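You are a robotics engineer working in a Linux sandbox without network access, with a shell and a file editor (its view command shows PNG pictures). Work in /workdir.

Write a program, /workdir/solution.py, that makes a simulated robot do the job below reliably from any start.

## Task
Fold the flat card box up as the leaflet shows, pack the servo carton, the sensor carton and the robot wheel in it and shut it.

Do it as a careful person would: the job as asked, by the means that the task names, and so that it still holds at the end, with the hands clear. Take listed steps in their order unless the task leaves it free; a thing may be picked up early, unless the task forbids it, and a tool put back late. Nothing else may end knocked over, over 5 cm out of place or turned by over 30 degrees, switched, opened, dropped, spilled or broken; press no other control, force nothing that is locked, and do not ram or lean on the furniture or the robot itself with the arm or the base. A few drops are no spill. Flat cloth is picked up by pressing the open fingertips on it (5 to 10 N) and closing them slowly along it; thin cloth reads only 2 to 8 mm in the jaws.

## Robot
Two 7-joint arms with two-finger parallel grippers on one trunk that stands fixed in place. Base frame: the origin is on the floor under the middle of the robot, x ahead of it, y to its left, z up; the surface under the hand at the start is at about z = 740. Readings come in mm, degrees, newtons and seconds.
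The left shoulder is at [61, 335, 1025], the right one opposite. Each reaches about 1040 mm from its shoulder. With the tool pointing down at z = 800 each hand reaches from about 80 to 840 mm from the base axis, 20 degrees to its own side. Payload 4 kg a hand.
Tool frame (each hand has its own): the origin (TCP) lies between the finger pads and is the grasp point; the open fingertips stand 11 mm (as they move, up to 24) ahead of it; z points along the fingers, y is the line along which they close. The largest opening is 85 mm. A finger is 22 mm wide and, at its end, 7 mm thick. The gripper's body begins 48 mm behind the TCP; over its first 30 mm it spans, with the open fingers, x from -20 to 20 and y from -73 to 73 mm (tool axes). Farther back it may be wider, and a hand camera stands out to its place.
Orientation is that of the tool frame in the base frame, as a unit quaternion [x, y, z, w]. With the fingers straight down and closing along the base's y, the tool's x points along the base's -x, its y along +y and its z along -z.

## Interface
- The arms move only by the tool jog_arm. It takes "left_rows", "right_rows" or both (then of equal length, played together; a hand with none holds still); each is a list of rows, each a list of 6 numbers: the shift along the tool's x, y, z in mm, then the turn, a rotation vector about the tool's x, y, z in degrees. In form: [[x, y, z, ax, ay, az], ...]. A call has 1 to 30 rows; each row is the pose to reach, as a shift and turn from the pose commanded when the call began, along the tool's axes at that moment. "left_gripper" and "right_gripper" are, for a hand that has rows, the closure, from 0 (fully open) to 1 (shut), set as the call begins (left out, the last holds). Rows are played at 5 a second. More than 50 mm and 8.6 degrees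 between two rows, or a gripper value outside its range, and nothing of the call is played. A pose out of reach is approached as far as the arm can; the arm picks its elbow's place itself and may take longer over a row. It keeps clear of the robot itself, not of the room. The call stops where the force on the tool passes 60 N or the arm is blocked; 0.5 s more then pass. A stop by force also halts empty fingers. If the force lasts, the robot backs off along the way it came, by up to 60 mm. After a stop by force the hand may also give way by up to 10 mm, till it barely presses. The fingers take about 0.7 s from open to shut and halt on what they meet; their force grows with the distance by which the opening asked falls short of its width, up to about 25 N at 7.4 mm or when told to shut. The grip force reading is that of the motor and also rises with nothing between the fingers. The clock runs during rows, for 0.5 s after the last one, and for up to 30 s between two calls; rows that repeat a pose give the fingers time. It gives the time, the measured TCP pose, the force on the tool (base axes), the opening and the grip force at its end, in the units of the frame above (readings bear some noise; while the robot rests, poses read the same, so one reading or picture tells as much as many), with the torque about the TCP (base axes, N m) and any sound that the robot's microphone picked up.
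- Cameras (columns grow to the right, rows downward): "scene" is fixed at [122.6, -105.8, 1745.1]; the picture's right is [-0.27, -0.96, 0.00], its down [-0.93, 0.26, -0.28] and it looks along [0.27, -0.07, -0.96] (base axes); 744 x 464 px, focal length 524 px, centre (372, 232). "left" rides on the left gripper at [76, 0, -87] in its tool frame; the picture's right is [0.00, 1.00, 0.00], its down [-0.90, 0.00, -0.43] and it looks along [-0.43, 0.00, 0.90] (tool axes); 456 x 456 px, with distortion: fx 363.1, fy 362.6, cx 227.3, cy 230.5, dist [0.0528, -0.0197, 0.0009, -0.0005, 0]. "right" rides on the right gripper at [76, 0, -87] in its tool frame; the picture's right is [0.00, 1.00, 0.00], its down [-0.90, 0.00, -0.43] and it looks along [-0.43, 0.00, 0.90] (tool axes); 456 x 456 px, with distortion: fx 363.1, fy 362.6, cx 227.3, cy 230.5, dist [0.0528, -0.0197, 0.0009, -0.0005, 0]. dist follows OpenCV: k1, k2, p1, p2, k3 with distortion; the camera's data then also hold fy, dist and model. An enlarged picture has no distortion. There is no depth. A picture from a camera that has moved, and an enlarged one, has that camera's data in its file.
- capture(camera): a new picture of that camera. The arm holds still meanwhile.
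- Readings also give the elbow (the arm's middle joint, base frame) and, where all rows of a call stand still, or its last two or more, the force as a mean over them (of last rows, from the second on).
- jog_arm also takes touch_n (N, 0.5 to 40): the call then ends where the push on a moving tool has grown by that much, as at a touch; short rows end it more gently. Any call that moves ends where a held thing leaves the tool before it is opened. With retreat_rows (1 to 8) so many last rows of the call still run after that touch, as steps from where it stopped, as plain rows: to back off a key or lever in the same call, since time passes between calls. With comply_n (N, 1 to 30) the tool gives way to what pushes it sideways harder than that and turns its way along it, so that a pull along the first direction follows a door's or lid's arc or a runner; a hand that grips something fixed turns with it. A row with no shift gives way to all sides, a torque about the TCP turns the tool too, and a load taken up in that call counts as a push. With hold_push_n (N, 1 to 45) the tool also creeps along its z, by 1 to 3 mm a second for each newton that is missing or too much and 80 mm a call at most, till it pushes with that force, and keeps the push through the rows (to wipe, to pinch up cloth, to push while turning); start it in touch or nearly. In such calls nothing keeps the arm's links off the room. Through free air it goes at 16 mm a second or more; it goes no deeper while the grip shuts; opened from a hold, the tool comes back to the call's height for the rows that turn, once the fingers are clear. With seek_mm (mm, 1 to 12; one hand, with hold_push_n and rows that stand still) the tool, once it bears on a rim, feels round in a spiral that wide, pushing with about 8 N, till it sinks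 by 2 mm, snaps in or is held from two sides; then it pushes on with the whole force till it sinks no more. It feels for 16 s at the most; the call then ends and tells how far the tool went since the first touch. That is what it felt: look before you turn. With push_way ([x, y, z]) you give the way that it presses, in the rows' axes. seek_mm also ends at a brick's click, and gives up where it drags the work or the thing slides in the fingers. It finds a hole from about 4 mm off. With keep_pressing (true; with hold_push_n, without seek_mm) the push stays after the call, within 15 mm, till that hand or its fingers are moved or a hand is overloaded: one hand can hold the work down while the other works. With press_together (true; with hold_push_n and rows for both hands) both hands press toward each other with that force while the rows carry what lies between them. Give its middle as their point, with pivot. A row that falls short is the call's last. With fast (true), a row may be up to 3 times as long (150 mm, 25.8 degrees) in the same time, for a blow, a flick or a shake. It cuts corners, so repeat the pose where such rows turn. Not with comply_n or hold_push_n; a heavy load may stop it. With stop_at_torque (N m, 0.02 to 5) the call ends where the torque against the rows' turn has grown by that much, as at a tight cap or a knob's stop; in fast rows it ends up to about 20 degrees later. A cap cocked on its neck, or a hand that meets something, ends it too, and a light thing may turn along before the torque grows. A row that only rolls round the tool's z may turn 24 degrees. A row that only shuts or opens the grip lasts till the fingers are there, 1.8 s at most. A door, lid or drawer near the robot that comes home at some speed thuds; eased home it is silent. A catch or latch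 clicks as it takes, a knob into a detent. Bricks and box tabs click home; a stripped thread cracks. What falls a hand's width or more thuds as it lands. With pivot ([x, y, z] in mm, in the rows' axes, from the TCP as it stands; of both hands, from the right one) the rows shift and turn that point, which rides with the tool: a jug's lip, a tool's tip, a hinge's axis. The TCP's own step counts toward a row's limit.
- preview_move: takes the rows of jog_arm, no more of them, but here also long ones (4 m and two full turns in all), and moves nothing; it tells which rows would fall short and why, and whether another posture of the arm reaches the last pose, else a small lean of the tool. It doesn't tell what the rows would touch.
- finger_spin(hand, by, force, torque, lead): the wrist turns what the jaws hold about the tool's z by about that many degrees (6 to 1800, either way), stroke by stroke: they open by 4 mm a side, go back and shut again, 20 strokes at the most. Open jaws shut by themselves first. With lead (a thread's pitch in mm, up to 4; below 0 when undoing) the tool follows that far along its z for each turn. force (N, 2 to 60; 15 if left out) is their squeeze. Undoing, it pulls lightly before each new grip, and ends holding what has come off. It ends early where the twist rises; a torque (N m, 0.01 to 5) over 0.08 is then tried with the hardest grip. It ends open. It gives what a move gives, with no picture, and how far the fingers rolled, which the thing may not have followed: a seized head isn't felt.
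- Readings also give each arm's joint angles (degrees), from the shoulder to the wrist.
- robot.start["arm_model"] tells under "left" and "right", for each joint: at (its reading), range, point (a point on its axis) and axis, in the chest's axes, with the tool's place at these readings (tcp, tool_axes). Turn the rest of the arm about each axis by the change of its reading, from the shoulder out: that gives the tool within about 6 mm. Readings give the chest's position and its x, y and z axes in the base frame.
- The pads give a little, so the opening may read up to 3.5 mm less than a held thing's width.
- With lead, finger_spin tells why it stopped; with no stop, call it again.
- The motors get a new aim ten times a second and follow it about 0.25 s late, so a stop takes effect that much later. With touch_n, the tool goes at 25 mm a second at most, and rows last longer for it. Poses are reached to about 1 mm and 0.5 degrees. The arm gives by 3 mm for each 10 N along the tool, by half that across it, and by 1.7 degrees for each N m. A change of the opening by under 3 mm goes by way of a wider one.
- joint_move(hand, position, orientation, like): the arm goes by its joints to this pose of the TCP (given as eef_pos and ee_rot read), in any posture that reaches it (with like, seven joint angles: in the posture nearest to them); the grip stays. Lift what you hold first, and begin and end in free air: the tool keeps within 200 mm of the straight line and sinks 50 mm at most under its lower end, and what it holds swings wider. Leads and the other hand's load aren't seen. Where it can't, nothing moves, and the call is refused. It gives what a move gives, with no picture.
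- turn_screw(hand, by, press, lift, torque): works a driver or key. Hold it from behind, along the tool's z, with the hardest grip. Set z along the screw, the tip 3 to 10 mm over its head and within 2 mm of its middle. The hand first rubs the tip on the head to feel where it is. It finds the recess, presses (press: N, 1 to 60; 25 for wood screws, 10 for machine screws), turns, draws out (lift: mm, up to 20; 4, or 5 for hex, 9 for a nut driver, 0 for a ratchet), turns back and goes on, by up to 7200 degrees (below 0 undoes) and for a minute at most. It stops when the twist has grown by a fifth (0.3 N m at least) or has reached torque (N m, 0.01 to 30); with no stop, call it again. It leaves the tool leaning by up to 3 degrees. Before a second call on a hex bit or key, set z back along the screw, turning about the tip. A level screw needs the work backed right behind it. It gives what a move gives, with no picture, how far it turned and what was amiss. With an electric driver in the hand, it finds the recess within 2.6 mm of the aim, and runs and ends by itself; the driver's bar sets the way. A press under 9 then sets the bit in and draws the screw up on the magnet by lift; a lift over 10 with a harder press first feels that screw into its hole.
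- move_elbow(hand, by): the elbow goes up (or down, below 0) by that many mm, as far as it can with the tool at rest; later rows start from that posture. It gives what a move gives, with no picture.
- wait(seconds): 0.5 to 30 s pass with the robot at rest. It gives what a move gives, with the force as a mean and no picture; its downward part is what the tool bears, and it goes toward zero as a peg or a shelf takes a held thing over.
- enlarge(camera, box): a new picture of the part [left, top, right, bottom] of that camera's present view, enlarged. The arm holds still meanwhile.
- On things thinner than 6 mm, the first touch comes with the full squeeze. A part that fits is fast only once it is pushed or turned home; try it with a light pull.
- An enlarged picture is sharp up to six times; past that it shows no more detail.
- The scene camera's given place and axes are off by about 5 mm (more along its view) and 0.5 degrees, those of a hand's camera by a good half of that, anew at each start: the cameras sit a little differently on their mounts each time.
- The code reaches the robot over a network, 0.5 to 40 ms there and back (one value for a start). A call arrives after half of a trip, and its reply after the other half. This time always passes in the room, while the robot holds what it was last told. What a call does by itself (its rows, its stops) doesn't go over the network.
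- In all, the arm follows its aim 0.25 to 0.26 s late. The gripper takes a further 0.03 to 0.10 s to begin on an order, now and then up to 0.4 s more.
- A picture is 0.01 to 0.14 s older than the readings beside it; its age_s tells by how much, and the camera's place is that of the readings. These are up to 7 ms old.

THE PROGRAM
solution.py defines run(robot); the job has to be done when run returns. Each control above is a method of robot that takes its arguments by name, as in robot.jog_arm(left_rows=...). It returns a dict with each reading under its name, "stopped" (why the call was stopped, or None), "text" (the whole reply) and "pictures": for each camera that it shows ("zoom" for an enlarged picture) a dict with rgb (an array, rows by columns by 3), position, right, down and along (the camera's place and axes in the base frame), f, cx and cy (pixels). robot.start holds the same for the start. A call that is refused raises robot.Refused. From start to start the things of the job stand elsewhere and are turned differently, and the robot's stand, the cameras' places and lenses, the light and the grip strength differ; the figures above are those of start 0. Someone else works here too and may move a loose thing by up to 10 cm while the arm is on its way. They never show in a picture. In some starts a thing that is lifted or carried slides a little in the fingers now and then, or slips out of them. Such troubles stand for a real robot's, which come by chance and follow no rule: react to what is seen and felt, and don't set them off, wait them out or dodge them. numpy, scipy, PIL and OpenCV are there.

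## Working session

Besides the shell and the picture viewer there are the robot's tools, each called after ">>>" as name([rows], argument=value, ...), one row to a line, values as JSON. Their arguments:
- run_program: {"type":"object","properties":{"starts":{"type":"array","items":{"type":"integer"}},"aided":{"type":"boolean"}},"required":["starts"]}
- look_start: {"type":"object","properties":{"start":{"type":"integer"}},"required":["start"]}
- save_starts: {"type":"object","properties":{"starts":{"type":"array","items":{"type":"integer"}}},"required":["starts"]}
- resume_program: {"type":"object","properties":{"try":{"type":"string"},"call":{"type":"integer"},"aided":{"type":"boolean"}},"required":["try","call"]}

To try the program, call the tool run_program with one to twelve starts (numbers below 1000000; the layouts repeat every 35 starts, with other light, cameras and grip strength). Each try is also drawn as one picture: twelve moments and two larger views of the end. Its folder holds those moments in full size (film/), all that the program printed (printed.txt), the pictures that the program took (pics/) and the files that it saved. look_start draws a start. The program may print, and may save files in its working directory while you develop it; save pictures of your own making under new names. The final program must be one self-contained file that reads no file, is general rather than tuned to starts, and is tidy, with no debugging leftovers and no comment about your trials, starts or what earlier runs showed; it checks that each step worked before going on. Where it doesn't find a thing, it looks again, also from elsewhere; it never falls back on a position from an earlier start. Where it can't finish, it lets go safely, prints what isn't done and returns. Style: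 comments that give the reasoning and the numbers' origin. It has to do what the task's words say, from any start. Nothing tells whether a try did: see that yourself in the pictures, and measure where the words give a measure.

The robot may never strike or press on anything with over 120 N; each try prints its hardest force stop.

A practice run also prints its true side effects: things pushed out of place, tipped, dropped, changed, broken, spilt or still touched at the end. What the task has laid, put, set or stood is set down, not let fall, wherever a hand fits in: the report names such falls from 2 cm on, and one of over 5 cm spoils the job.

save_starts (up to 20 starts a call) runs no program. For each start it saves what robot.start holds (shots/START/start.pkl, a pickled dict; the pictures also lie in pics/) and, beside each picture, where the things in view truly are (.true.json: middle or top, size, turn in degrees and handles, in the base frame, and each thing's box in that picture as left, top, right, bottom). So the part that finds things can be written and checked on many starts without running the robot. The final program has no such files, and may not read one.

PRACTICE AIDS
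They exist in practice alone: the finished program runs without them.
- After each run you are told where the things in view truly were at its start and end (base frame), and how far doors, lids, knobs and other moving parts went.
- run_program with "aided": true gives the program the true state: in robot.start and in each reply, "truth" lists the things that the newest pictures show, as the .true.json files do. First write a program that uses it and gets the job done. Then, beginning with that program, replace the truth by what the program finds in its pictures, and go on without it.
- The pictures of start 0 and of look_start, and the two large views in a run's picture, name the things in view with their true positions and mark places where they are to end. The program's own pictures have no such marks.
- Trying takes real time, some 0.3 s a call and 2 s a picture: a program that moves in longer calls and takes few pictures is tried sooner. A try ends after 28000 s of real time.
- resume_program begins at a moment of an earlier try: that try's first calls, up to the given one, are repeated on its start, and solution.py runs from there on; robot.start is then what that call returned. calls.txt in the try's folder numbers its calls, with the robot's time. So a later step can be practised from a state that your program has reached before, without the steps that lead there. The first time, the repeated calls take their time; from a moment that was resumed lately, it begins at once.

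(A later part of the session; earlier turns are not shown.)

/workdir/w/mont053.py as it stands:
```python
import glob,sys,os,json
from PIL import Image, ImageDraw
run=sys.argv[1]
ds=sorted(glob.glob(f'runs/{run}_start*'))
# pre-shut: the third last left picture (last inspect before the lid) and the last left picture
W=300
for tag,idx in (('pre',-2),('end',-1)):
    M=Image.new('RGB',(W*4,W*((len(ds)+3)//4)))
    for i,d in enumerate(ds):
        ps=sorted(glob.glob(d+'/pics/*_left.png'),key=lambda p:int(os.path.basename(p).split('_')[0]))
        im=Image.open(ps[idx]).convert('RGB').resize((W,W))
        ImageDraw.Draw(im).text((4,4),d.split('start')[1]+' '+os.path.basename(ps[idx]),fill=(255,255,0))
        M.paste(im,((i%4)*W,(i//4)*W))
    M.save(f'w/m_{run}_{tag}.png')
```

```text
truly, at the start (base frame, mm): flat card box middle [425.0, -216.0, 741.0], turned -177.0 degrees; servo carton middle [411.0, 88.0, 752.0], turned 141.0 degrees; flat card box inside top [425.0, -217.0, 743.0], turned -177.0 degrees; sensor carton middle [248.0, -61.0, 750.0], turned -115.0 degrees; robot wheel middle [561.0, 141.0, 750.0], turned 131.0 degrees; flat card box back wall middle [430.0, -324.0, 741.0], turned to -0.0 degrees (shut 90.0, open 0.0); flat card box left back ear middle [548.0, -317.0, 741.0], turned to 0.0 degrees (shut 90.0, open 0.0); flat card box left side middle [543.0, -210.0, 741.0], turned to 0.0 degrees (shut 90.0, open 0.0); box leaflet middle [697.0, -174.0, 873.0], turned -86.0 degrees; flat card box lid middle [435.0, -427.0, 741.0], turned to 0.0 degrees (shut 90.0, open 0.0); flat card box right back ear middle [312.0, -329.0, 741.0], turned to 0.0 degrees (shut 90.0, open 0.0); flat card box left lid wing middle [543.0, -425.0, 741.0], turned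 to 0.0 degrees (shut 90.0, open 0.0); flat card box inner wall middle [417.0, -48.0, 741.0], turned to -0.0 degrees (shut 90.0, open 0.0); flat card box right side middle [307.0, -221.0, 741.0], turned to 0.0 degrees (shut 90.0, open 0.0); flat card box front wall middle [420.0, -107.0, 741.0], turned to -0.0 degrees (shut 90.0, open 0.0); flat card box left front ear middle [538.0, -103.0, 741.0], turned to -0.0 degrees (shut 90.0, open 0.0)
truly, at the end (base frame, mm): flat card box middle [358.0, -10.0, 741.0], turned 180.0 degrees; flat card box wall top middle [358.0, 69.0, 794.0], turned to 91.6 degrees (shut 90.0, open 0.0); flat card box front wall middle [358.0, 72.0, 768.0], turned to 89.5 degrees (shut 90.0, open 0.0); flat card box lid flap middle [358.0, 60.0, 769.0], turned to 86.3 degrees (shut 90.0, open 0.0); flat card box inner wall middle [358.0, 65.0, 768.0], turned to 87.6 degrees (shut 90.0, open 0.0); flat card box lid middle [358.0, -17.0, 793.0], turned to 93.4 degrees (shut 90.0, open 0.0); flat card box right lid wing middle [273.0, -14.0, 773.0], turned to 95.9 degrees (shut 90.0, open 0.0); flat card box left lid wing middle [443.0, -14.0, 773.0], turned to 95.5 degrees (shut 90.0, open 0.0); flat card box right side middle [266.0, -10.0, 768.0], turned to 90.7 degrees (shut 90.0, open 0.0); flat card box left side middle [449.0, -10.0, 768.0], turned to 89.6 degrees (shut 90.0, open 0.0); flat card box back wall middle [357.0, -92.0, 768.0], turned to 87.7 degrees (shut 90.0, open 0.0); box leaflet middle [697.0, -174.0, 873.0], turned -86.0 degrees
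truly, parts that move: flat card box back wall turns from 90 (shut) to 0 (open) degrees: -0 at the start, -0.9 to 91.2 on the way, 87.7 at the end; flat card box left back ear turns from 90 (shut) to 0 (open) degrees: 0 at the start, -68 to 164.5 on the way, 89.5 at the end; flat card box left side turns from 90 (shut) to 0 (open) degrees: 0 at the start, 0 to 157.8 on the way, 89.6 at the end; flat card box lid turns from 90 (shut) to 0 (open) degrees: 0 at the start, -0.4 to 93.4 on the way, 93.4 at the end; flat card box right back ear turns from 90 (shut) to 0 (open) degrees: 0 at the start, -72.4 to 164.2 on the way, 89.5 at the end; flat card box left lid wing turns from 90 (shut) to 0 (open) degrees: 0 at the start, 0 to 165.3 on the way, 95.5 at the end; flat card box inner wall turns from 90 (shut) to 0 (open) degrees: -0 at the start, -0 to 109.3 on the way, 87.6 at the end; flat card box right side turns from 90 (shut) to 0 (open) degrees: 0 at the start, 0 to 159.2 on the way, 90.7 at the end
The box is folded, packed and shut.

start 10515: the program ran to its end; ended at 885 s after 437 calls; force stops 0; side effects: none; picture: runs/063_start10515/film.png
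truly, at the start (base frame, mm): flat card box middle [457.0, -47.0, 741.0], turned -155.0 degrees; servo carton middle [654.0, 74.0, 752.0], turned -39.0 degrees; flat card box inside top [458.0, -49.0, 743.0], turned -155.0 degrees; sensor carton middle [523.0, 106.0, 753.0], turned 178.0 degrees; robot wheel middle [644.0, 185.0, 750.0], turned -118.0 degrees; flat card box back wall middle [503.0, -146.0, 741.0], turned to -0.0 degrees (shut 90.0, open 0.0); flat card box right side middle [350.0, -97.0, 741.0], turned to -0.0 degrees (shut 90.0, open 0.0); flat card box right back ear middle [395.0, -194.0, 741.0], turned to 0.0 degrees (shut 90.0, open 0.0); flat card box left front ear middle [519.0, 100.0, 741.0], turned to -0.0 degrees (shut 90.0, open 0.0); flat card box left side middle [564.0, 2.0, 741.0], turned to -0.0 degrees (shut 90.0, open 0.0); flat card box front wall middle [412.0, 51.0, 741.0], turned to 0.0 degrees (shut 90.0, open 0.0); flat card box left back ear middle [609.0, -95.0, 741.0], turned to 0.0 degrees (shut 90.0, open 0.0); flat card box inner wall middle [387.0, 105.0, 741.0], turned to 0.0 degrees (shut 90.0, open 0.0); flat card box lid middle [546.0, -239.0, 741.0], turned to 0.0 degrees (shut 90.0, open 0.0); flat card box wall top middle [399.0, 78.0, 741.0], turned to 0.0 degrees (shut 90.0, open 0.0); flat card box right front ear middle [305.0, 1.0, 741.0], turned to 0.0 degrees (shut 90.0, open 0.0)
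truly, at the end (base frame, mm): flat card box middle [396.0, 6.0, 741.0], turned -180.0 degrees; flat card box wall top middle [396.0, 84.0, 795.0], turned to 88.5 degrees (shut 90.0, open 0.0); flat card box front wall middle [396.0, 88.0, 768.0], turned to 89.5 degrees (shut 90.0, open 0.0); flat card box inner wall middle [396.0, 81.0, 769.0], turned to 90.7 degrees (shut 90.0, open 0.0); flat card box lid middle [396.0, 1.0, 791.0], turned to 92.7 degrees (shut 90.0, open 0.0); flat card box lid flap middle [396.0, 77.0, 766.0], turned to 87.5 degrees (shut 90.0, open 0.0); flat card box right lid wing middle [311.0, 3.0, 771.0], turned to 94.9 degrees (shut 90.0, open 0.0); flat card box left lid wing middle [481.0, 3.0, 771.0], turned to 96.0 degrees (shut 90.0, open 0.0); flat card box right side middle [305.0, 6.0, 768.0], turned to 90.7 degrees (shut 90.0, open 0.0); flat card box left side middle [488.0, 6.0, 768.0], turned to 89.5 degrees (shut 90.0, open 0.0); flat card box back wall middle [396.0, -76.0, 768.0], turned to 89.8 degrees (shut 90.0, open 0.0); box leaflet middle [796.0, -193.0, 873.0], turned -94.0 degrees
truly, parts that move: flat card box back wall turns from 90 (shut) to 0 (open) degrees: -0 at the start, -1.1 to 91.3 on the way, 89.8 at the end; flat card box right side turns from 90 (shut) to 0 (open) degrees: -0 at the start, -0.2 to 159.6 on the way, 90.7 at the end; flat card box right back ear turns from 90 (shut) to 0 (open) degrees: 0 at the start, -73.9 to 162.8 on the way, 89.7 at the end; flat card box left front ear turns from 90 (shut) to 0 (open) degrees: -0 at the start, -64.4 to 161.9 on the way, 89.6 at the end; flat card box left side turns from 90 (shut) to 0 (open) degrees: -0 at the start, -0 to 156.7 on the way,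 89.5 at the end; flat card box front wall turns from 90 (shut) to 0 (open) degrees: 0 at the start, -0.1 to 90.5 on the way, 89.5 at the end; flat card box left back ear turns from 90 (shut) to 0 (open) degrees: 0 at the start, -64.4 to 165 on the way, 89.6 at the end; flat card box inner wall turns from 90 (shut) to 0 (open) degrees: 0 at the start, 0 to 111.3 on the way, 90.7 at the end
The box is folded, packed and shut.

start 10527: the program ran to its end; ended at 798 s after 414 calls; force stops 0; side effects: none; picture: runs/063_start10527/film.png
truly, at the start (base frame, mm): flat card box middle [430.0, -108.0, 741.0], turned 178.0 degrees; servo carton middle [646.0, 36.0, 752.0], turned 117.0 degrees; flat card box inside top [430.0, -109.0, 743.0], turned 178.0 degrees; sensor carton middle [341.0, 87.0, 752.0], turned -117.0 degrees; robot wheel middle [406.0, 222.0, 750.0], turned 90.0 degrees; flat card box left back ear middle [544.0, -219.0, 741.0], turned to 0.0 degrees (shut 90.0, open 0.0); flat card box back wall middle [426.0, -216.0, 741.0], turned to 0.0 degrees (shut 90.0, open 0.0); flat card box left side middle [548.0, -112.0, 741.0], turned to -0.0 degrees (shut 90.0, open 0.0); flat card box left lid wing middle [530.0, -326.0, 741.0], turned to 0.0 degrees (shut 90.0, open 0.0); flat card box lid middle [423.0, -319.0, 741.0], turned to 0.0 degrees (shut 90.0, open 0.0); flat card box right back ear middle [308.0, -211.0, 741.0], turned to 0.0 degrees (shut 90.0, open 0.0); flat card box right lid wing middle [315.0, -318.0, 741.0], turned to 0.0 degrees (shut 90.0, open 0.0); flat card box lid flap middle [419.0, -417.0, 741.0], turned to 0.0 degrees (shut 90.0, open 0.0); flat card box left front ear middle [551.0,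 -4.0, 742.0], turned to -0.0 degrees (shut 90.0, open 0.0); flat card box right side middle [312.0, -104.0, 741.0], turned to 0.0 degrees (shut 90.0, open 0.0); flat card box inner wall middle [435.0, 60.0, 741.0], turned to 0.0 degrees (shut 90.0, open 0.0)
truly, at the end (base frame, mm): flat card box middle [398.0, 12.0, 741.0], turned 180.0 degrees; flat card box wall top middle [399.0, 90.0, 794.0], turned to 91.0 degrees (shut 90.0, open 0.0); flat card box front wall middle [399.0, 93.0, 768.0], turned to 89.5 degrees (shut 90.0, open 0.0); flat card box inner wall middle [399.0, 86.0, 768.0], turned to 88.2 degrees (shut 90.0, open 0.0); flat card box lid middle [398.0, 6.0, 791.0], turned to 92.8 degrees (shut 90.0, open 0.0); flat card box right lid wing middle [313.0, 9.0, 771.0], turned to 95.8 degrees (shut 90.0, open 0.0); flat card box left lid wing middle [483.0, 8.0, 771.0], turned to 95.5 degrees (shut 90.0, open 0.0); flat card box right side middle [307.0, 12.0, 768.0], turned to 90.6 degrees (shut 90.0, open 0.0); flat card box left side middle [490.0, 11.0, 768.0], turned to 89.5 degrees (shut 90.0, open 0.0); flat card box back wall middle [398.0, -70.0, 768.0], turned to 89.7 degrees (shut 90.0, open 0.0); box leaflet middle [796.0, -280.0, 873.0], turned -94.0 degrees
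truly, parts that move: flat card box left back ear turns from 90 (shut) to 0 (open) degrees: 0 at the start, -65.7 to 163.8 on the way, 89.6 at the end; flat card box back wall turns from 90 (shut) to 0 (open) degrees: 0 at the start, -1.1 to 91.2 on the way, 89.7 at the end; flat card box left side turns from 90 (shut) to 0 (open) degrees: -0 at the start, -0 to 157.1 on the way, 89.5 at the end; flat card box left lid wing turns from 90 (shut) to 0 (open) degrees: 0 at the start, 0 to 164.9 on the way, 95.5 at the end; flat card box lid turns from 90 (shut) to 0 (open) degrees: 0 at the start, -0.4 to 92.8 on the way, 92.8 at the end; flat card box right back ear turns from 90 (shut) to 0 (open) degrees: 0 at the start, -73.6 to 163.7 on the way, 90.1 at the end; flat card box right lid wing turns from 90 (shut) to 0 (open) degrees: 0 at the start, -0.1 to 165.7 on the way, 95.8 at the end; flat card box lid flap turns from 90 (shut) to 0 (open) degrees: 0 at the start, 0 to 119.9 on the way, 87.3 at the end
The box is folded, packed and shut.
```

```bash
cd /workdir && python3 w/mont053.py 063 && ls w/m_063*
```

```text
w/m_063_end.png
w/m_063_pre.png
```

View /workdir/w/m_063_pre.png

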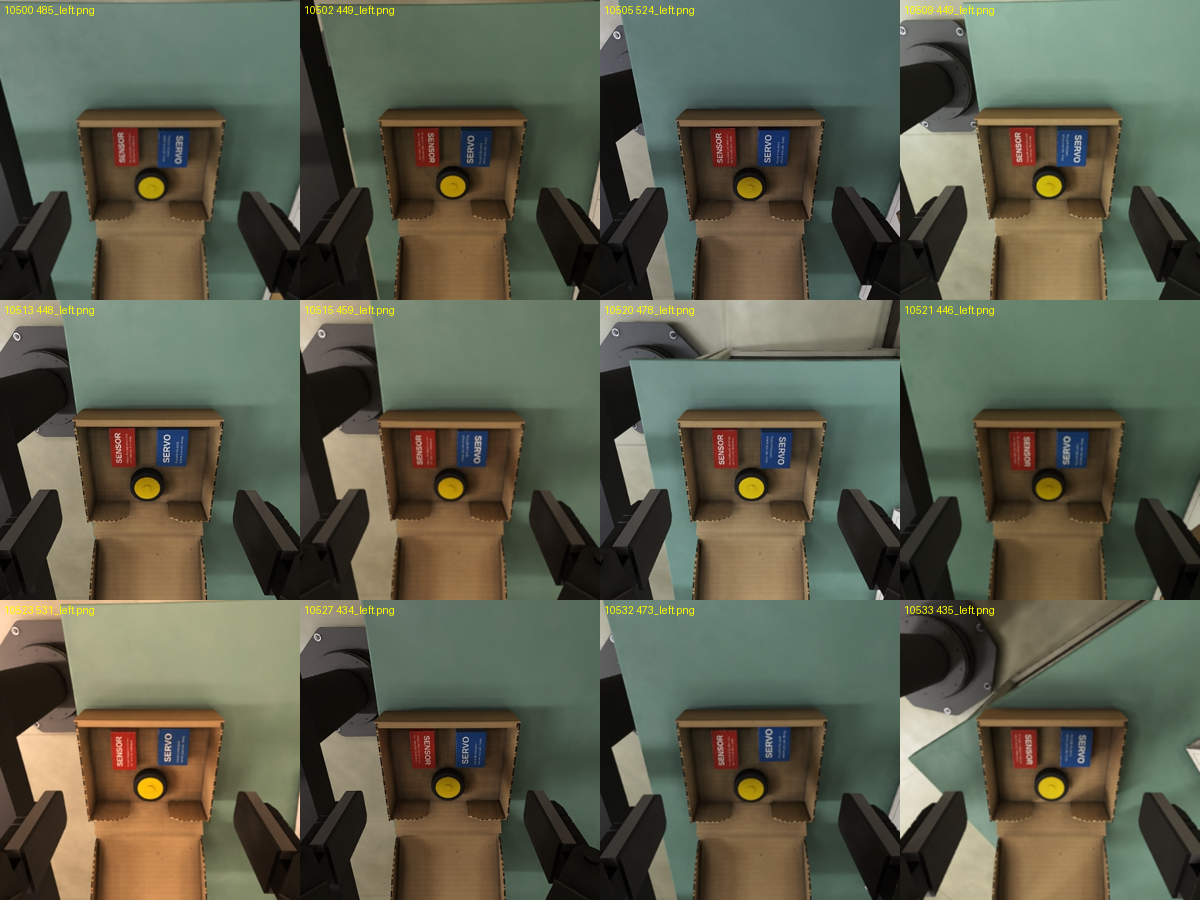

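View /workdir/w/m_063_end.png

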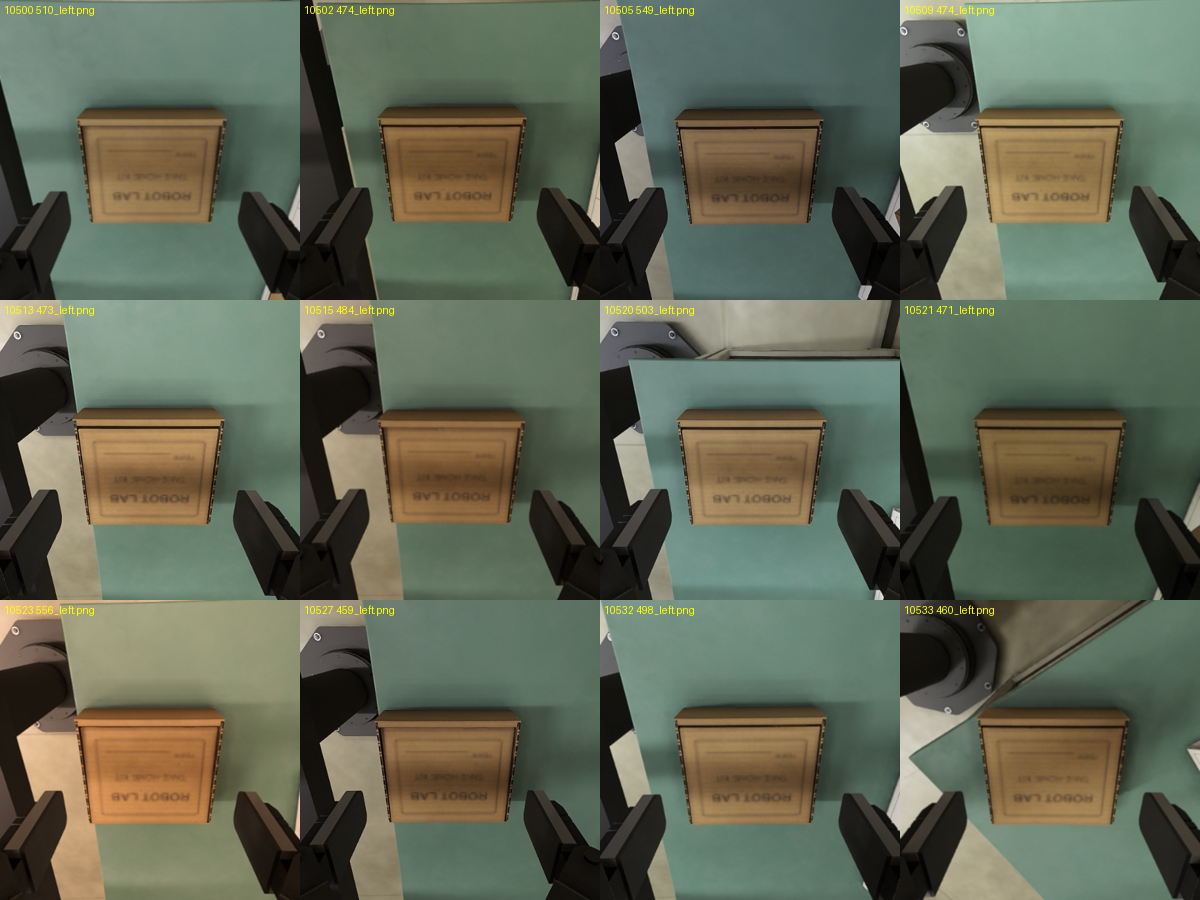

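```bash
cd /workdir; sed -n 1,520p solution.py
```

```text
"""Fold a flat card mailer box, pack two cartons and a wheel in it, and shut the lid.

The job goes like this:
  1. Look over the table, set aside the parts that are in the way, and slide the flat blank to a
     place where both arms reach all of it.
  2. Fold it in the leaflet's order. One shut gripper pins the card down while the other works as
     a finger. Card springs back to a little over half of the angle it was bent to, so a panel that
     has to stand upright by itself is first bent nearly flat the other way.
  3. Pack the three parts, swing the lid over, tuck its flap in and press it shut.

Lengths are in mm, angles in degrees, forces in N. The box frame has its origin on the table under
the middle of the box's floor; x runs across the blank, y toward the lid, z up. At the working
place +x is the side near the robot, the left hand has the front end and the right hand the lid.
"""
import re
from collections import namedtuple
from contextlib import contextmanager
from functools import partial

import cv2
import numpy as np
from scipy.optimize import least_squares
from scipy.spatial.transform import Rotation

TABLE_Z = 740.0  # height of the table top, from the task
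CARD = 3.0       # thickness of the card; the creases hinge in its middle


class Snag(Exception):
    """One go at a step went wrong; the step may be tried again."""


# ---------------------------------------------------------------- small geometry

def vec(*values):
    return np.array(values, float)


def heading(degrees):
    """Cosine and sine of an angle, as a vector."""
    return vec(np.cos(np.radians(degrees)), np.sin(np.radians(degrees)))


def wrap(degrees):
    return (degrees + 180.0) % 360.0 - 180.0


def excess(values):
    """Sum of the positive values along the last axis."""
    return np.maximum(values, 0).sum(axis=-1)


def turn(axis, degrees):
    """Rotation matrix about an axis."""
    axis = np.asarray(axis, float)
    return cv2.Rodrigues(axis / np.linalg.norm(axis) * np.radians(degrees))[0]


def placed(points, pose):
    """Points (x, y) of a thing's own frame, for the thing at pose (x, y, yaw) or at many poses."""
    (px, py), (x, y, yaw) = np.asarray(points, float).T, np.moveaxis(np.asarray(pose, float), -1, 0)[..., None]
    c, s = heading(yaw)
    return np.stack([x + c * px - s * py, y + s * px + c * py], axis=-1)


def gap(pose, other):
    """How far apart two poses of the box are; a degree moves its ends by about 3 mm."""
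    return max(np.linalg.norm(pose[:2] - other[:2]), 3 * abs(wrap(pose[2] - other[2])))


def rectangle(x0, x1, y0, y1):
    return np.array([(x0, y0), (x1, y0), (x1, y1), (x0, y1)], float)


def filled(shape, polygons):
    """Mask of polygons given in pixels, drawn to a sixteenth of a pixel."""
    mask = np.zeros(shape, np.uint8)
    for polygon in polygons:
        cv2.fillPoly(mask, [np.round(np.clip(polygon, -4000, 4000) * 16).astype(np.int32)], 1, shift=4)
    return mask


def morphed(mask, operation, size):
    """A mask opened, closed, grown or shrunk by a square of this size."""
    return cv2.morphologyEx(mask.astype(np.uint8), operation, np.ones((size, size), np.uint8))


# ---------------------------------------------------------------- the box and the parts

# Creases and edges of the blank in the box frame, measured on top views of it.
HALF_WIDTH = 91.5   # floor's middle to the side creases
HALF_DEPTH = 81.5   # floor's middle to the front and back creases
WALL = 53.2         # height of a wall, crease to crease
WALL_TOP = WALL + CARD
EAR_CREASE = 78.2
FRONT_EDGE = 192.0  # floor's middle to the inner wall's free edge, between its tabs
LID_CREASE = HALF_DEPTH + WALL
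LID_HALF_WIDTH = 87.3
FLAP_CREASE = 287.7
WING = 44.4         # crease to free edge
FLAP = 44.8


def blank_panels():
    """name: (parent, a point of the crease, the way from there to the free edge, outline)."""
    def mirrored(half):
        return np.array(half + [(-x, y) for x, y in half[::-1]], float)

    side = np.array([(91.5, -78.5), (144.7, -78.5), (144.7, 78.5), (91.5, 78.5)])
    ear = np.array([(94.5, 78.2), (142.5, 78.2), (142.5, 118), (132.5, 137.7), (94.5, 137.7)])
    wing = np.array([(87.3, 141), (96, 142.5), (105, 148.5), (114, 158), (123, 172), (131.7, 190),
                     (131.7, 264), (87.3, 281)])
    panels = {
        "floor": (None, None, None, mirrored([(91.5, -81.5), (91.5, 81.5)])),
        "front wall": ("floor", (0, -HALF_DEPTH), (0, -1), mirrored([(92.7, -81.5), (92.7, -134.7)])),
        "wall top": ("front wall", (0, -134.7), (0, -1), mirrored([(88.5, -134.7), (88.5, -141.4)])),
        "inner wall": ("wall top", (0, -141.4), (0, -1), mirrored(
            [(88.5, -141.4), (85.5, -192), (67, -192), (66, -195), (34, -195), (33, -192)])),
        "back wall": ("floor", (0, HALF_DEPTH), (0, 1), mirrored([(91.5, 81.5), (91.5, 134.7)])),
        "lid": ("back wall", (0, LID_CREASE), (0, 1), mirrored([(87.3, 134.7), (87.3, 287.7)])),
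        "flap": ("lid", (0, FLAP_CREASE), (0, 1), mirrored([(82.3, 287.7), (70.5, 332.5)])),
    }
    for name, sx in (("near", 1), ("far", -1)):
        panels[f"{name} side"] = ("floor", (sx * HALF_WIDTH, 0), (sx, 0), side * (sx, 1))
        panels[f"{name} wing"] = ("lid", (sx * LID_HALF_WIDTH, 0), (sx, 0), wing * (sx, 1))
        for end, sy in (("back", 1), ("front", -1)):
            panels[f"{name} {end} ear"] = (f"{name} side", (0, sy * EAR_CREASE), (0, sy), ear * (sx, sy))
    return panels


PANELS = blank_panels()
FLAT_BLANK = [outline for _, _, _, outline in PANELS.values()]

# Length, width and height of the parts, measured on pictures of them.
PARTS = {"servo carton": (58.0, 44.0, 24.0), "sensor carton": (62.0, 36.0, 20.0),
         "robot wheel": (55.0, 55.0, 20.0)}
WHEEL = "robot wheel"
HUB_RADIUS = 21.0  # the wheel is found by its yellow hub; its tyre is as dark as a shadow


def edge_samples(outline, spacing=7.0):
    """Points along an outline, each with a second one 1 mm on and a third on the card's face."""
    rows = []
    for a, b in zip(outline, np.roll(outline, -1, axis=0)):
        length = np.linalg.norm(b - a)
        for s in np.arange(spacing / 2, length - 2, spacing):
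            p, q = a + (b - a) * s / length, a + (b - a) * (s + 1) / length
            rows.append([(*p, CARD / 2), (*q, CARD / 2), (*p, CARD)])
    return np.array(rows)


EDGE_SAMPLES = {name: edge_samples(panel[3]) for name, panel in PANELS.items()}


class Box:
    """What is known of the box: its place, the angle of each crease (0 = flat), and its tilt.

    Tilt is the angle by which the whole box is rocked back about the floor's back crease.
    """

    def __init__(self, pose):
        self.state = dict.fromkeys([*PANELS, "tilt"], 0.0)
        self.state.update(x=pose[0], y=pose[1], yaw=pose[2])

    @property
    def pose(self):
        return vec(self.state["x"], self.state["y"], self.state["yaw"])

    @property
    def origin(self):
        return vec(self.state["x"], self.state["y"], TABLE_Z)

    @property
    def axes(self):
        return turn((0, 0, 1), self.state["yaw"])

    def frames(self, changes=()):
        """For each panel the rotation and shift from the flat blank to the base frame."""
        state = {**self.state, **dict(changes)}

        def hinged(frame, point, way, angle):
            rotation, pivot = turn((way[1], -way[0], 0), angle), vec(*point, CARD / 2)
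            return frame[0] @ rotation, frame[0] @ (pivot - rotation @ pivot) + frame[1]

        lying = turn((0, 0, 1), state["yaw"]), vec(state["x"], state["y"], TABLE_Z)
        frames = {"floor": hinged(lying, (0, HALF_DEPTH), (0, -1), state["tilt"])}
        for name, (parent, point, way, _) in PANELS.items():
            if parent:
                frames[name] = hinged(frames[parent], point, way, state[name])
        return frames

    def outlines(self, changes=()):
        return [np.insert(PANELS[name][3], 2, CARD / 2, axis=1) @ rotation.T + shift
                for name, (rotation, shift) in self.frames(changes).items()]

    def raised(self):
        """The outlines of the panels that do not lie on the table, by name."""
        return {name: outline for name, outline in zip(PANELS, self.outlines()) if outline[:, 2].max() > TABLE_Z + 10}

    def edges(self, changes=()):
        return np.concatenate([EDGE_SAMPLES[name] @ rotation.T + shift
                               for name, (rotation, shift) in self.frames(changes).items()])


# ---------------------------------------------------------------- seeing

CELL = 4.0                    # size of a cell of the table map
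MAP_CORNER = vec(-100, -900)  # the map covers all that the arms can reach ahead of the robot
MAP_SHAPE = (380, 320)        # rows run along y, columns along x
MAP_POINTS = np.dstack(np.meshgrid(np.arange(MAP_SHAPE[1]), np.arange(MAP_SHAPE[0]))) * CELL + MAP_CORNER


def on_map(polygons):
    """Mask of the map's cells under polygons of the base frame."""
    return filled(MAP_SHAPE, [(polygon[:, :2] - MAP_CORNER) / CELL for polygon in polygons]) > 0


def distance_to(mask):
    """For each cell of the map, the distance to the nearest cell of the mask."""
    return np.minimum(cv2.distanceTransform((~mask).astype(np.uint8), cv2.DIST_L2, 5), 1000) * CELL


def read_map(values, points):
    cells = np.round((np.asarray(points)[..., :2] - MAP_CORNER) / CELL).astype(int)
    return values[np.clip(cells[..., 1], 0, MAP_SHAPE[0] - 1), np.clip(cells[..., 0], 0, MAP_SHAPE[1] - 1)]


class View:
    """One picture, freed of lens distortion and sorted by colour.

    mount is the camera's error on its mount: a shift along its own axes, then a turn about them.
    The views of a camera share that array, so they all gain when it is corrected.
    """

    def __init__(self, picture, camera, mount):
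        self.camera, self.mount = camera, mount
        self.place = np.array(picture["position"], float)
        self.axes = np.array([picture["right"], picture["down"], picture["along"]], float)
        self.lens = np.array([[picture["f"], 0, picture["cx"]],
                              [0, picture.get("fy", picture["f"]), picture["cy"]], [0, 0, 1]], float)
        rgb = np.ascontiguousarray(picture["rgb"])
        if picture.get("dist") is not None:
            rgb = cv2.undistort(rgb, self.lens, np.array(picture["dist"], float))
        self.shape = rgb.shape[:2]
        self.sort_colours(cv2.GaussianBlur(rgb.astype(np.float32), (0, 0), 0.7))

    def sort_colours(self, rgb):
        # Log ratios of the channels do not change with shade, and a colour cast only shifts them,
        # so they are taken relative to the green table. Card then lies at (0.43, 0.22); white, grey
        # and the floor have a second ratio under 0.1; the three parts lie far out on three sides.
        log = np.log(rgb + 3)
        red, green = log[..., 0] - log[..., 1], log[..., 1] - log[..., 2]
        lit = rgb.max(axis=2) > 30
        greenish = lit & (red - 0.7 * green < -0.22) & (green > -0.05) & (green < 0.35)
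        seen = greenish.mean() > 0.01
        red = red - (np.median(red[greenish]) if seen else -0.22)
        green = green - (np.median(green[greenish]) if seen else 0.15)
        self.table = lit & (abs(red) < 0.13) & (abs(green) < 0.15)
        self.card = lit & (red > 0.32) & (red < 0.7) & (green > 0.12) & (green < 0.6) & (red - green < 0.33)
        # How strongly a pixel has each part's colour: 0 is white, at (0.21, -0.1), and from 1 on it is sure.
        # The wheel's yellow is measured across the line from white to card, so that card reads 0 too.
        self.tints = {"servo carton": (lit & (red < 0.26)) * (-0.1 - green) / 0.28,
                      "sensor carton": (lit & (red > 0.25) & (green > -0.3)) * (red - green - 0.31) / 0.31,
                      WHEEL: (lit & (red > 0.15) & (red < 0.6)) * (green - 1.45 * red + 0.4) / 0.45}
        # +1 on card, -1 on the table and on other bright things, in between on the blurred border
        # of card and table, and 0 on what is dark, like the fingers, which may hide card.
        bright = rgb.max(axis=2) > 0.6 * np.median(rgb.max(axis=2)[greenish if seen else lit])
        border = lit & (morphed(self.card, cv2.MORPH_DILATE, 5) & morphed(self.table, cv2.MORPH_DILATE, 5) > 0)
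        self.cardness = np.where(self.card | self.table | border, np.clip((red - 0.23) / 0.18, -1, 1),
                                 -1.0 * bright).astype(np.float32)

    def pose(self, change=0.0):
        """The camera's true place and axes."""
        mount = self.mount + change
        return self.place + mount[:3] @ self.axes, cv2.Rodrigues(np.radians(mount[3:]))[0] @ self.axes

    def project(self, points, change=0.0):
        place, axes = self.pose(change)
        rays = (points - place) @ axes.T @ self.lens.T
        return rays[..., :2] / np.maximum(rays[..., 2:], 1.0)

    def cast(self, pixels, z):
        """Where the rays through these pixels meet a level plane."""
        place, axes = self.pose()
        rays = np.insert(np.asarray(pixels, float), 2, 1, axis=-1) @ np.linalg.inv(self.lens).T @ axes
        return (place + rays * (z - place[2]) / rays[..., 2:])[..., :2]

    @staticmethod
    def read(image, pixels):
        pixels = np.clip(pixels, -99, 9999).astype(np.float32)
        return cv2.remap(image.astype(np.float32), pixels[..., 0], pixels[..., 1], cv2.INTER_LINEAR)

    def from_above(self, image):
        """An image of this view laid on the map of the table."""
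        return self.read(image, self.project(np.insert(MAP_POINTS, 2, TABLE_Z, axis=2)))

    def silhouette(self, outlines):
        return filled(self.shape, [self.project(outline) for outline in outlines])

    def match_edges(self, box, reach):
        """Pair the box's expected silhouette with the card's border against the table.

        Gives the edge samples that were found, their outward normals in the picture, and how far
        along its normal each should lie. reach is how far to search, in pixels.
        """
        pixels = self.project(box.edges())
        at, along = pixels[:, 0], pixels[:, 1] - pixels[:, 0]
        normal = along[:, ::-1] * (1, -1) / (np.linalg.norm(along, axis=1, keepdims=True) + 1e-9)

        def across(image, steps):
            return self.read(image, at[:, None] + normal[:, None] * np.asarray(steps)[:, None])

        # On the silhouette there is card to one side and none for a good way to the other.
        covered = across(self.silhouette(box.outlines()), (-8, -5, -2.5, 2.5, 5, 8)) > 0.5
        outward = (covered[:, 2] & ~covered[:, 3:].any(axis=1)) * 1 - (covered[:, 3] & ~covered[:, :3].any(axis=1))
        normal = normal * outward[:, None]
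        steps = np.arange(-reach - 4, reach + 5)
        profile = across(self.cardness, steps)
        inside = sum(profile[:, k:k + 2 * reach + 1] for k in (0, 1, 2)) / 3
        outside = sum(profile[:, k:k + 2 * reach + 1] for k in (6, 7, 8)) / 3
        crossing = (inside > 0.55) & (outside < -0.55)
        best = np.argmax(np.where(crossing, 100 - abs(steps[4:-4]), 0), axis=1)
        found = np.flatnonzero(crossing.any(axis=1) & (outward != 0))
        # Within the nine pixels round a crossing, the share of card says where the border lies.
        window = np.take_along_axis(profile, best[:, None] + np.arange(9), axis=1)
        high, low = window.max(axis=1), window.min(axis=1)
        border = steps[best] - 0.5 + (window - low[:, None]).sum(axis=1) / (high - low + 1e-6)
        thickness = abs(((pixels[:, 2] - at) * normal).sum(axis=1))
        return found, normal[found], ((at * normal).sum(axis=1) + border - thickness)[found]


def fit_box(box, views, loose=(), calibrate=False):
    """Fit the box's place and the loose angles to the views; with calibrate, the mounts too.

    Gives the share of the expected silhouette's visible border that the fit explains.
    """
    names = ["x", "y", "yaw", *loose]
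    cameras = sorted({view.camera for view in views}) if calibrate else []
    mounts = {view.camera: view.mount for view in views}
    # Weak priors keep what no view shows from drifting; the mounts' are the task's tolerances.
    spread = vec(60, 60, 20, *[15] * len(loose), *[3, 3, 3, 0.3, 0.3, 0.3] * len(cameras))
    moved = np.concatenate([np.zeros(len(names))] + [mounts[camera] for camera in cameras])
    for reach in (30, 20, 12, 7, 4, 4):
        pairs = [(view, *view.match_edges(box, reach)) for view in views]

        def split(step):
            return ({name: box.state[name] + s for name, s in zip(names, step)},
                    dict(zip(cameras, step[len(names):].reshape(-1, 6))))

        def misses(step):
            changes, remount = split(step)
            points = box.edges(changes)[:, 0]
            return np.concatenate([
                (view.project(points[found], remount.get(view.camera, 0.0)) * normal).sum(axis=1) - goal
                for view, found, normal, goal in pairs])

        miss = misses(np.zeros(len(spread)))
        if len(miss) < 20:
            return 0.0
        slope = np.array([(misses(0.01 * unit) - miss) / 0.01 for unit in np.eye(len(spread))]).T
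        step = np.zeros(len(spread))
        for _ in range(8):
            # Far misses are other edges and count less; neighbours err alike, hence the 0.25.
            weight = 0.25 / (1 + ((miss + slope @ step) / (reach / 4)) ** 2)
            step = -np.linalg.solve(slope.T * weight @ slope + np.diag(spread ** -2),
                                    slope.T * weight @ miss + moved / spread ** 2)
        changes, remount = split(step)
        box.state.update(changes)
        for camera, change in remount.items():
            mounts[camera] += change
        moved += step
    close = sum(len(view.match_edges(box, 3)[0]) for view in views)
    return close / max(sum(len(view.match_edges(box, 30)[0]) for view in views), 40)


def agreement(box, views, changes=()):
    """Pixels of card less pixels of background inside the box's silhouette."""
    outlines = box.outlines(changes)
    return sum(float((view.cardness * view.silhouette(outlines)).sum()) for view in views)


def search_box(views, outlines, yaws):
    """The pose at which outlines (box frame) cover most card and least table."""
    evidence = np.clip(sum(view.from_above(view.cardness) for view in views), -1, 1)
    radius = int(350 / CELL)  # the flap's corners are farthest from the box's origin
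    best = (-np.inf, None)
    for yaw in yaws:
        stamp = filled((2 * radius + 1,) * 2, [placed(o, vec(0, 0, yaw)) / CELL + radius for o in outlines])
        score = cv2.filter2D(evidence, -1, stamp / np.float32(stamp.sum()), borderType=cv2.BORDER_CONSTANT)
        cell = np.unravel_index(np.argmax(score), MAP_SHAPE)
        if score[cell] > best[0]:
            best = (float(score[cell]), vec(*MAP_POINTS[cell], yaw))
    return best[1]


def part_corners(name, pose):
    """Points whose hull is the coloured part of a carton or of the wheel."""
    length, width, height = PARTS[name]
    if name == WHEEL:
        return np.insert(HUB_RADIUS * heading(np.arange(0, 360, 10)).T + pose[:2], 2, TABLE_Z + height, axis=1)
    base = placed(rectangle(-length / 2, length / 2, -width / 2, width / 2), pose)
    return np.concatenate([np.insert(base, 2, z, axis=1) for z in (TABLE_Z, TABLE_Z + height)])


def spot_part(view, name):
    """Poses (x, y, yaw of the long side) of the blobs that fit this part, each with its misfit."""
    size, tint = PARTS[name], view.tints[name]
    # Blur widens a strong colour and glare washes it out toward white, so blobs are cut at several
    # levels; each must have a sure core.
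    masks = [morphed(tint > level, cv2.MORPH_CLOSE, 7) for level in (1, 2, 0.5, 0.2)]
    contours = [contour for mask in masks
                for contour in cv2.findContours(mask, cv2.RETR_LIST, cv2.CHAIN_APPROX_SIMPLE)[0]]
    ways = heading(np.arange(0, 360, 7.5))
    spots = []
    for contour in contours:
        area = cv2.contourArea(contour)
        if area < 120 or (filled(view.shape, [contour[:, 0]]) & masks[0]).sum() < 0.1 * area:
            continue
        hull = cv2.convexHull(contour)[:, 0].astype(float)
        middle, (a, b), yaw = cv2.minAreaRect(view.cast(hull, TABLE_Z + size[2]).astype(np.float32))
        if min(a, b) < 22 or max(a, b) > 110:  # plugs and leads have the same colours but are thin
            continue
        extent = (hull @ ways).max(axis=0) + 0.5

        def misses(pose):
            return (view.project(part_corners(name, pose)) @ ways).max(axis=0) - extent

        fit = min((least_squares(misses, (*middle, yaw + quarter), loss="soft_l1") for quarter in (0, 90)),
                  key=lambda result: result.cost)
        pixel = np.linalg.norm(view.place - (*middle, TABLE_Z)) / view.lens[0, 0]
        spots.append((fit.x, float(np.sqrt(np.mean(fit.fun ** 2)) * pixel)))
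    return spots


# ---------------------------------------------------------------- the arms

TIP = 24.0         # the shut fingertips stand this far ahead of the TCP
TIP_HALF = 11.0    # and are twice this long along the tool's x
OPENING = 85.0
WRIST = 310.0      # the wrist's middle lies this far behind the TCP
REACH = (272, 712)  # span of the wrist from the shoulder: elbow limit and full stretch, less a margin
ABOVE = 80.0       # fingertip height that clears upright walls
HOVER = 140.0      # TCP height for the last look at a part; the picture then spans 10 cm round it

# How the arm gives under load, fitted to commanded and measured poses: rad per N mm at each joint,
# mm per N along the tool's axes, and rad per N mm at the tool (the task's 1.7 degrees per N m).
JOINT_GIVE = 1e-6 * vec(0.95, 1.05, 1.0, 0.8, 1.05, 1.6, 0.0)
TOOL_GIVE = vec(0.19, 0.19, 0.29)
TOOL_TWIST = 28.5e-6

# Where a point of the tool is to be, the tool's axes, that point (tool frame), and the force that
# is expected on it there.
Spot = namedtuple("Spot", "place axes point load", defaults=(np.zeros(3), np.zeros(3)))


def fingertips_ahead(width):
    """How far the fingertips stand ahead of the TCP; each finger swings on a link of 57 mm."""
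    return TIP + 57.15 * (np.sqrt(1 - (width / 114.3 - 0.103) ** 2) - 0.9947)


def pointing_down(camera, lean=(0, 0)):
    """Tool axes with the camera on this side, and the top leaning by (x, y) degrees."""
    x = vec(*camera, 0)
    axes = np.column_stack([x, np.cross((0, 0, -1), x), (0, 0, -1)])
    return turn((-lean[1], lean[0], 0), np.hypot(*lean)) @ axes if np.any(lean) else axes


def rotation_between(axes, other):
    """Rotation vector from one set of axes to another, in the axes of the first."""
    return Rotation.from_matrix(axes.T @ other).as_rotvec()


class Hand:
    """One arm: its kinematics, its latest readings, and the pose it was last told to take."""

    def __init__(self, name, start):
        model, chest = start["arm_model"][name], np.array(start["chest position"])
        self.name = name
        self.model_angles, self.limits = np.array(model["at"]), np.array(model["range"])
        self.pivots, self.hinges = np.array(model["point"]) + chest, np.array(model["axis"], float)
        self.model_place = np.array(model["tcp"]) + chest
        self.model_axes = Rotation.from_matrix(np.array(model["tool_axes"]).T).as_matrix()
        self.shoulder = self.pivots[1]
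        self.read(start)
        self.aim = self.pose

    def read(self, reply):
        name = self.name
        self.pose = np.array(reply[f"{name}_eef_pos"]), Rotation.from_quat(reply[f"{name}_ee_rot"]).as_matrix()
        self.force = np.array(reply.get(f"{name}_mean force", reply[f"{name}_ft_force"]))
        self.width = reply[f"{name}_gripper_width"]
        self.angles = np.array(reply[f"{name}_joint angles"])

    @property
    def camera_yaw(self):
        return np.degrees(np.arctan2(self.aim[1][1, 0], self.aim[1][0, 0]))

    def forward(self, angles):
        """The tool's place and axes at these joint angles, and the Jacobian there."""
        rotation, shift, pivots, hinges = np.eye(3), np.zeros(3), [], []
        for pivot, hinge, angle in zip(self.pivots, self.hinges, angles - self.model_angles):
            pivots.append(rotation @ pivot + shift)
            hinges.append(rotation @ hinge)
            rotation = rotation @ turn(hinge, angle)
            shift = pivots[-1] - rotation @ pivot
        place = rotation @ self.model_place + shift
        return place, rotation @ self.model_axes, np.hstack([np.cross(hinges, place - pivots), hinges]).T

    def solve(self, angles, place, axes):
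        """Joint angles for a pose, found from these with the third joint left as it is; or None."""
        scale = vec(1, 1, 1, 300, 300, 300)  # a radian counts as much as 300 mm
        for _ in range(40):
            at, at_axes, jacobian = self.forward(angles)
            error = scale * np.r_[place - at, at_axes @ rotation_between(at_axes, axes)]
            if np.linalg.norm(error) < 0.3:
                return angles
            jacobian = scale[:, None] * jacobian * (np.arange(7) != 2)
            step = np.degrees(jacobian.T @ np.linalg.solve(jacobian @ jacobian.T + 100 * np.eye(6), error))
            angles = angles + step * min(1, 15 / abs(step).max())
        return None
```

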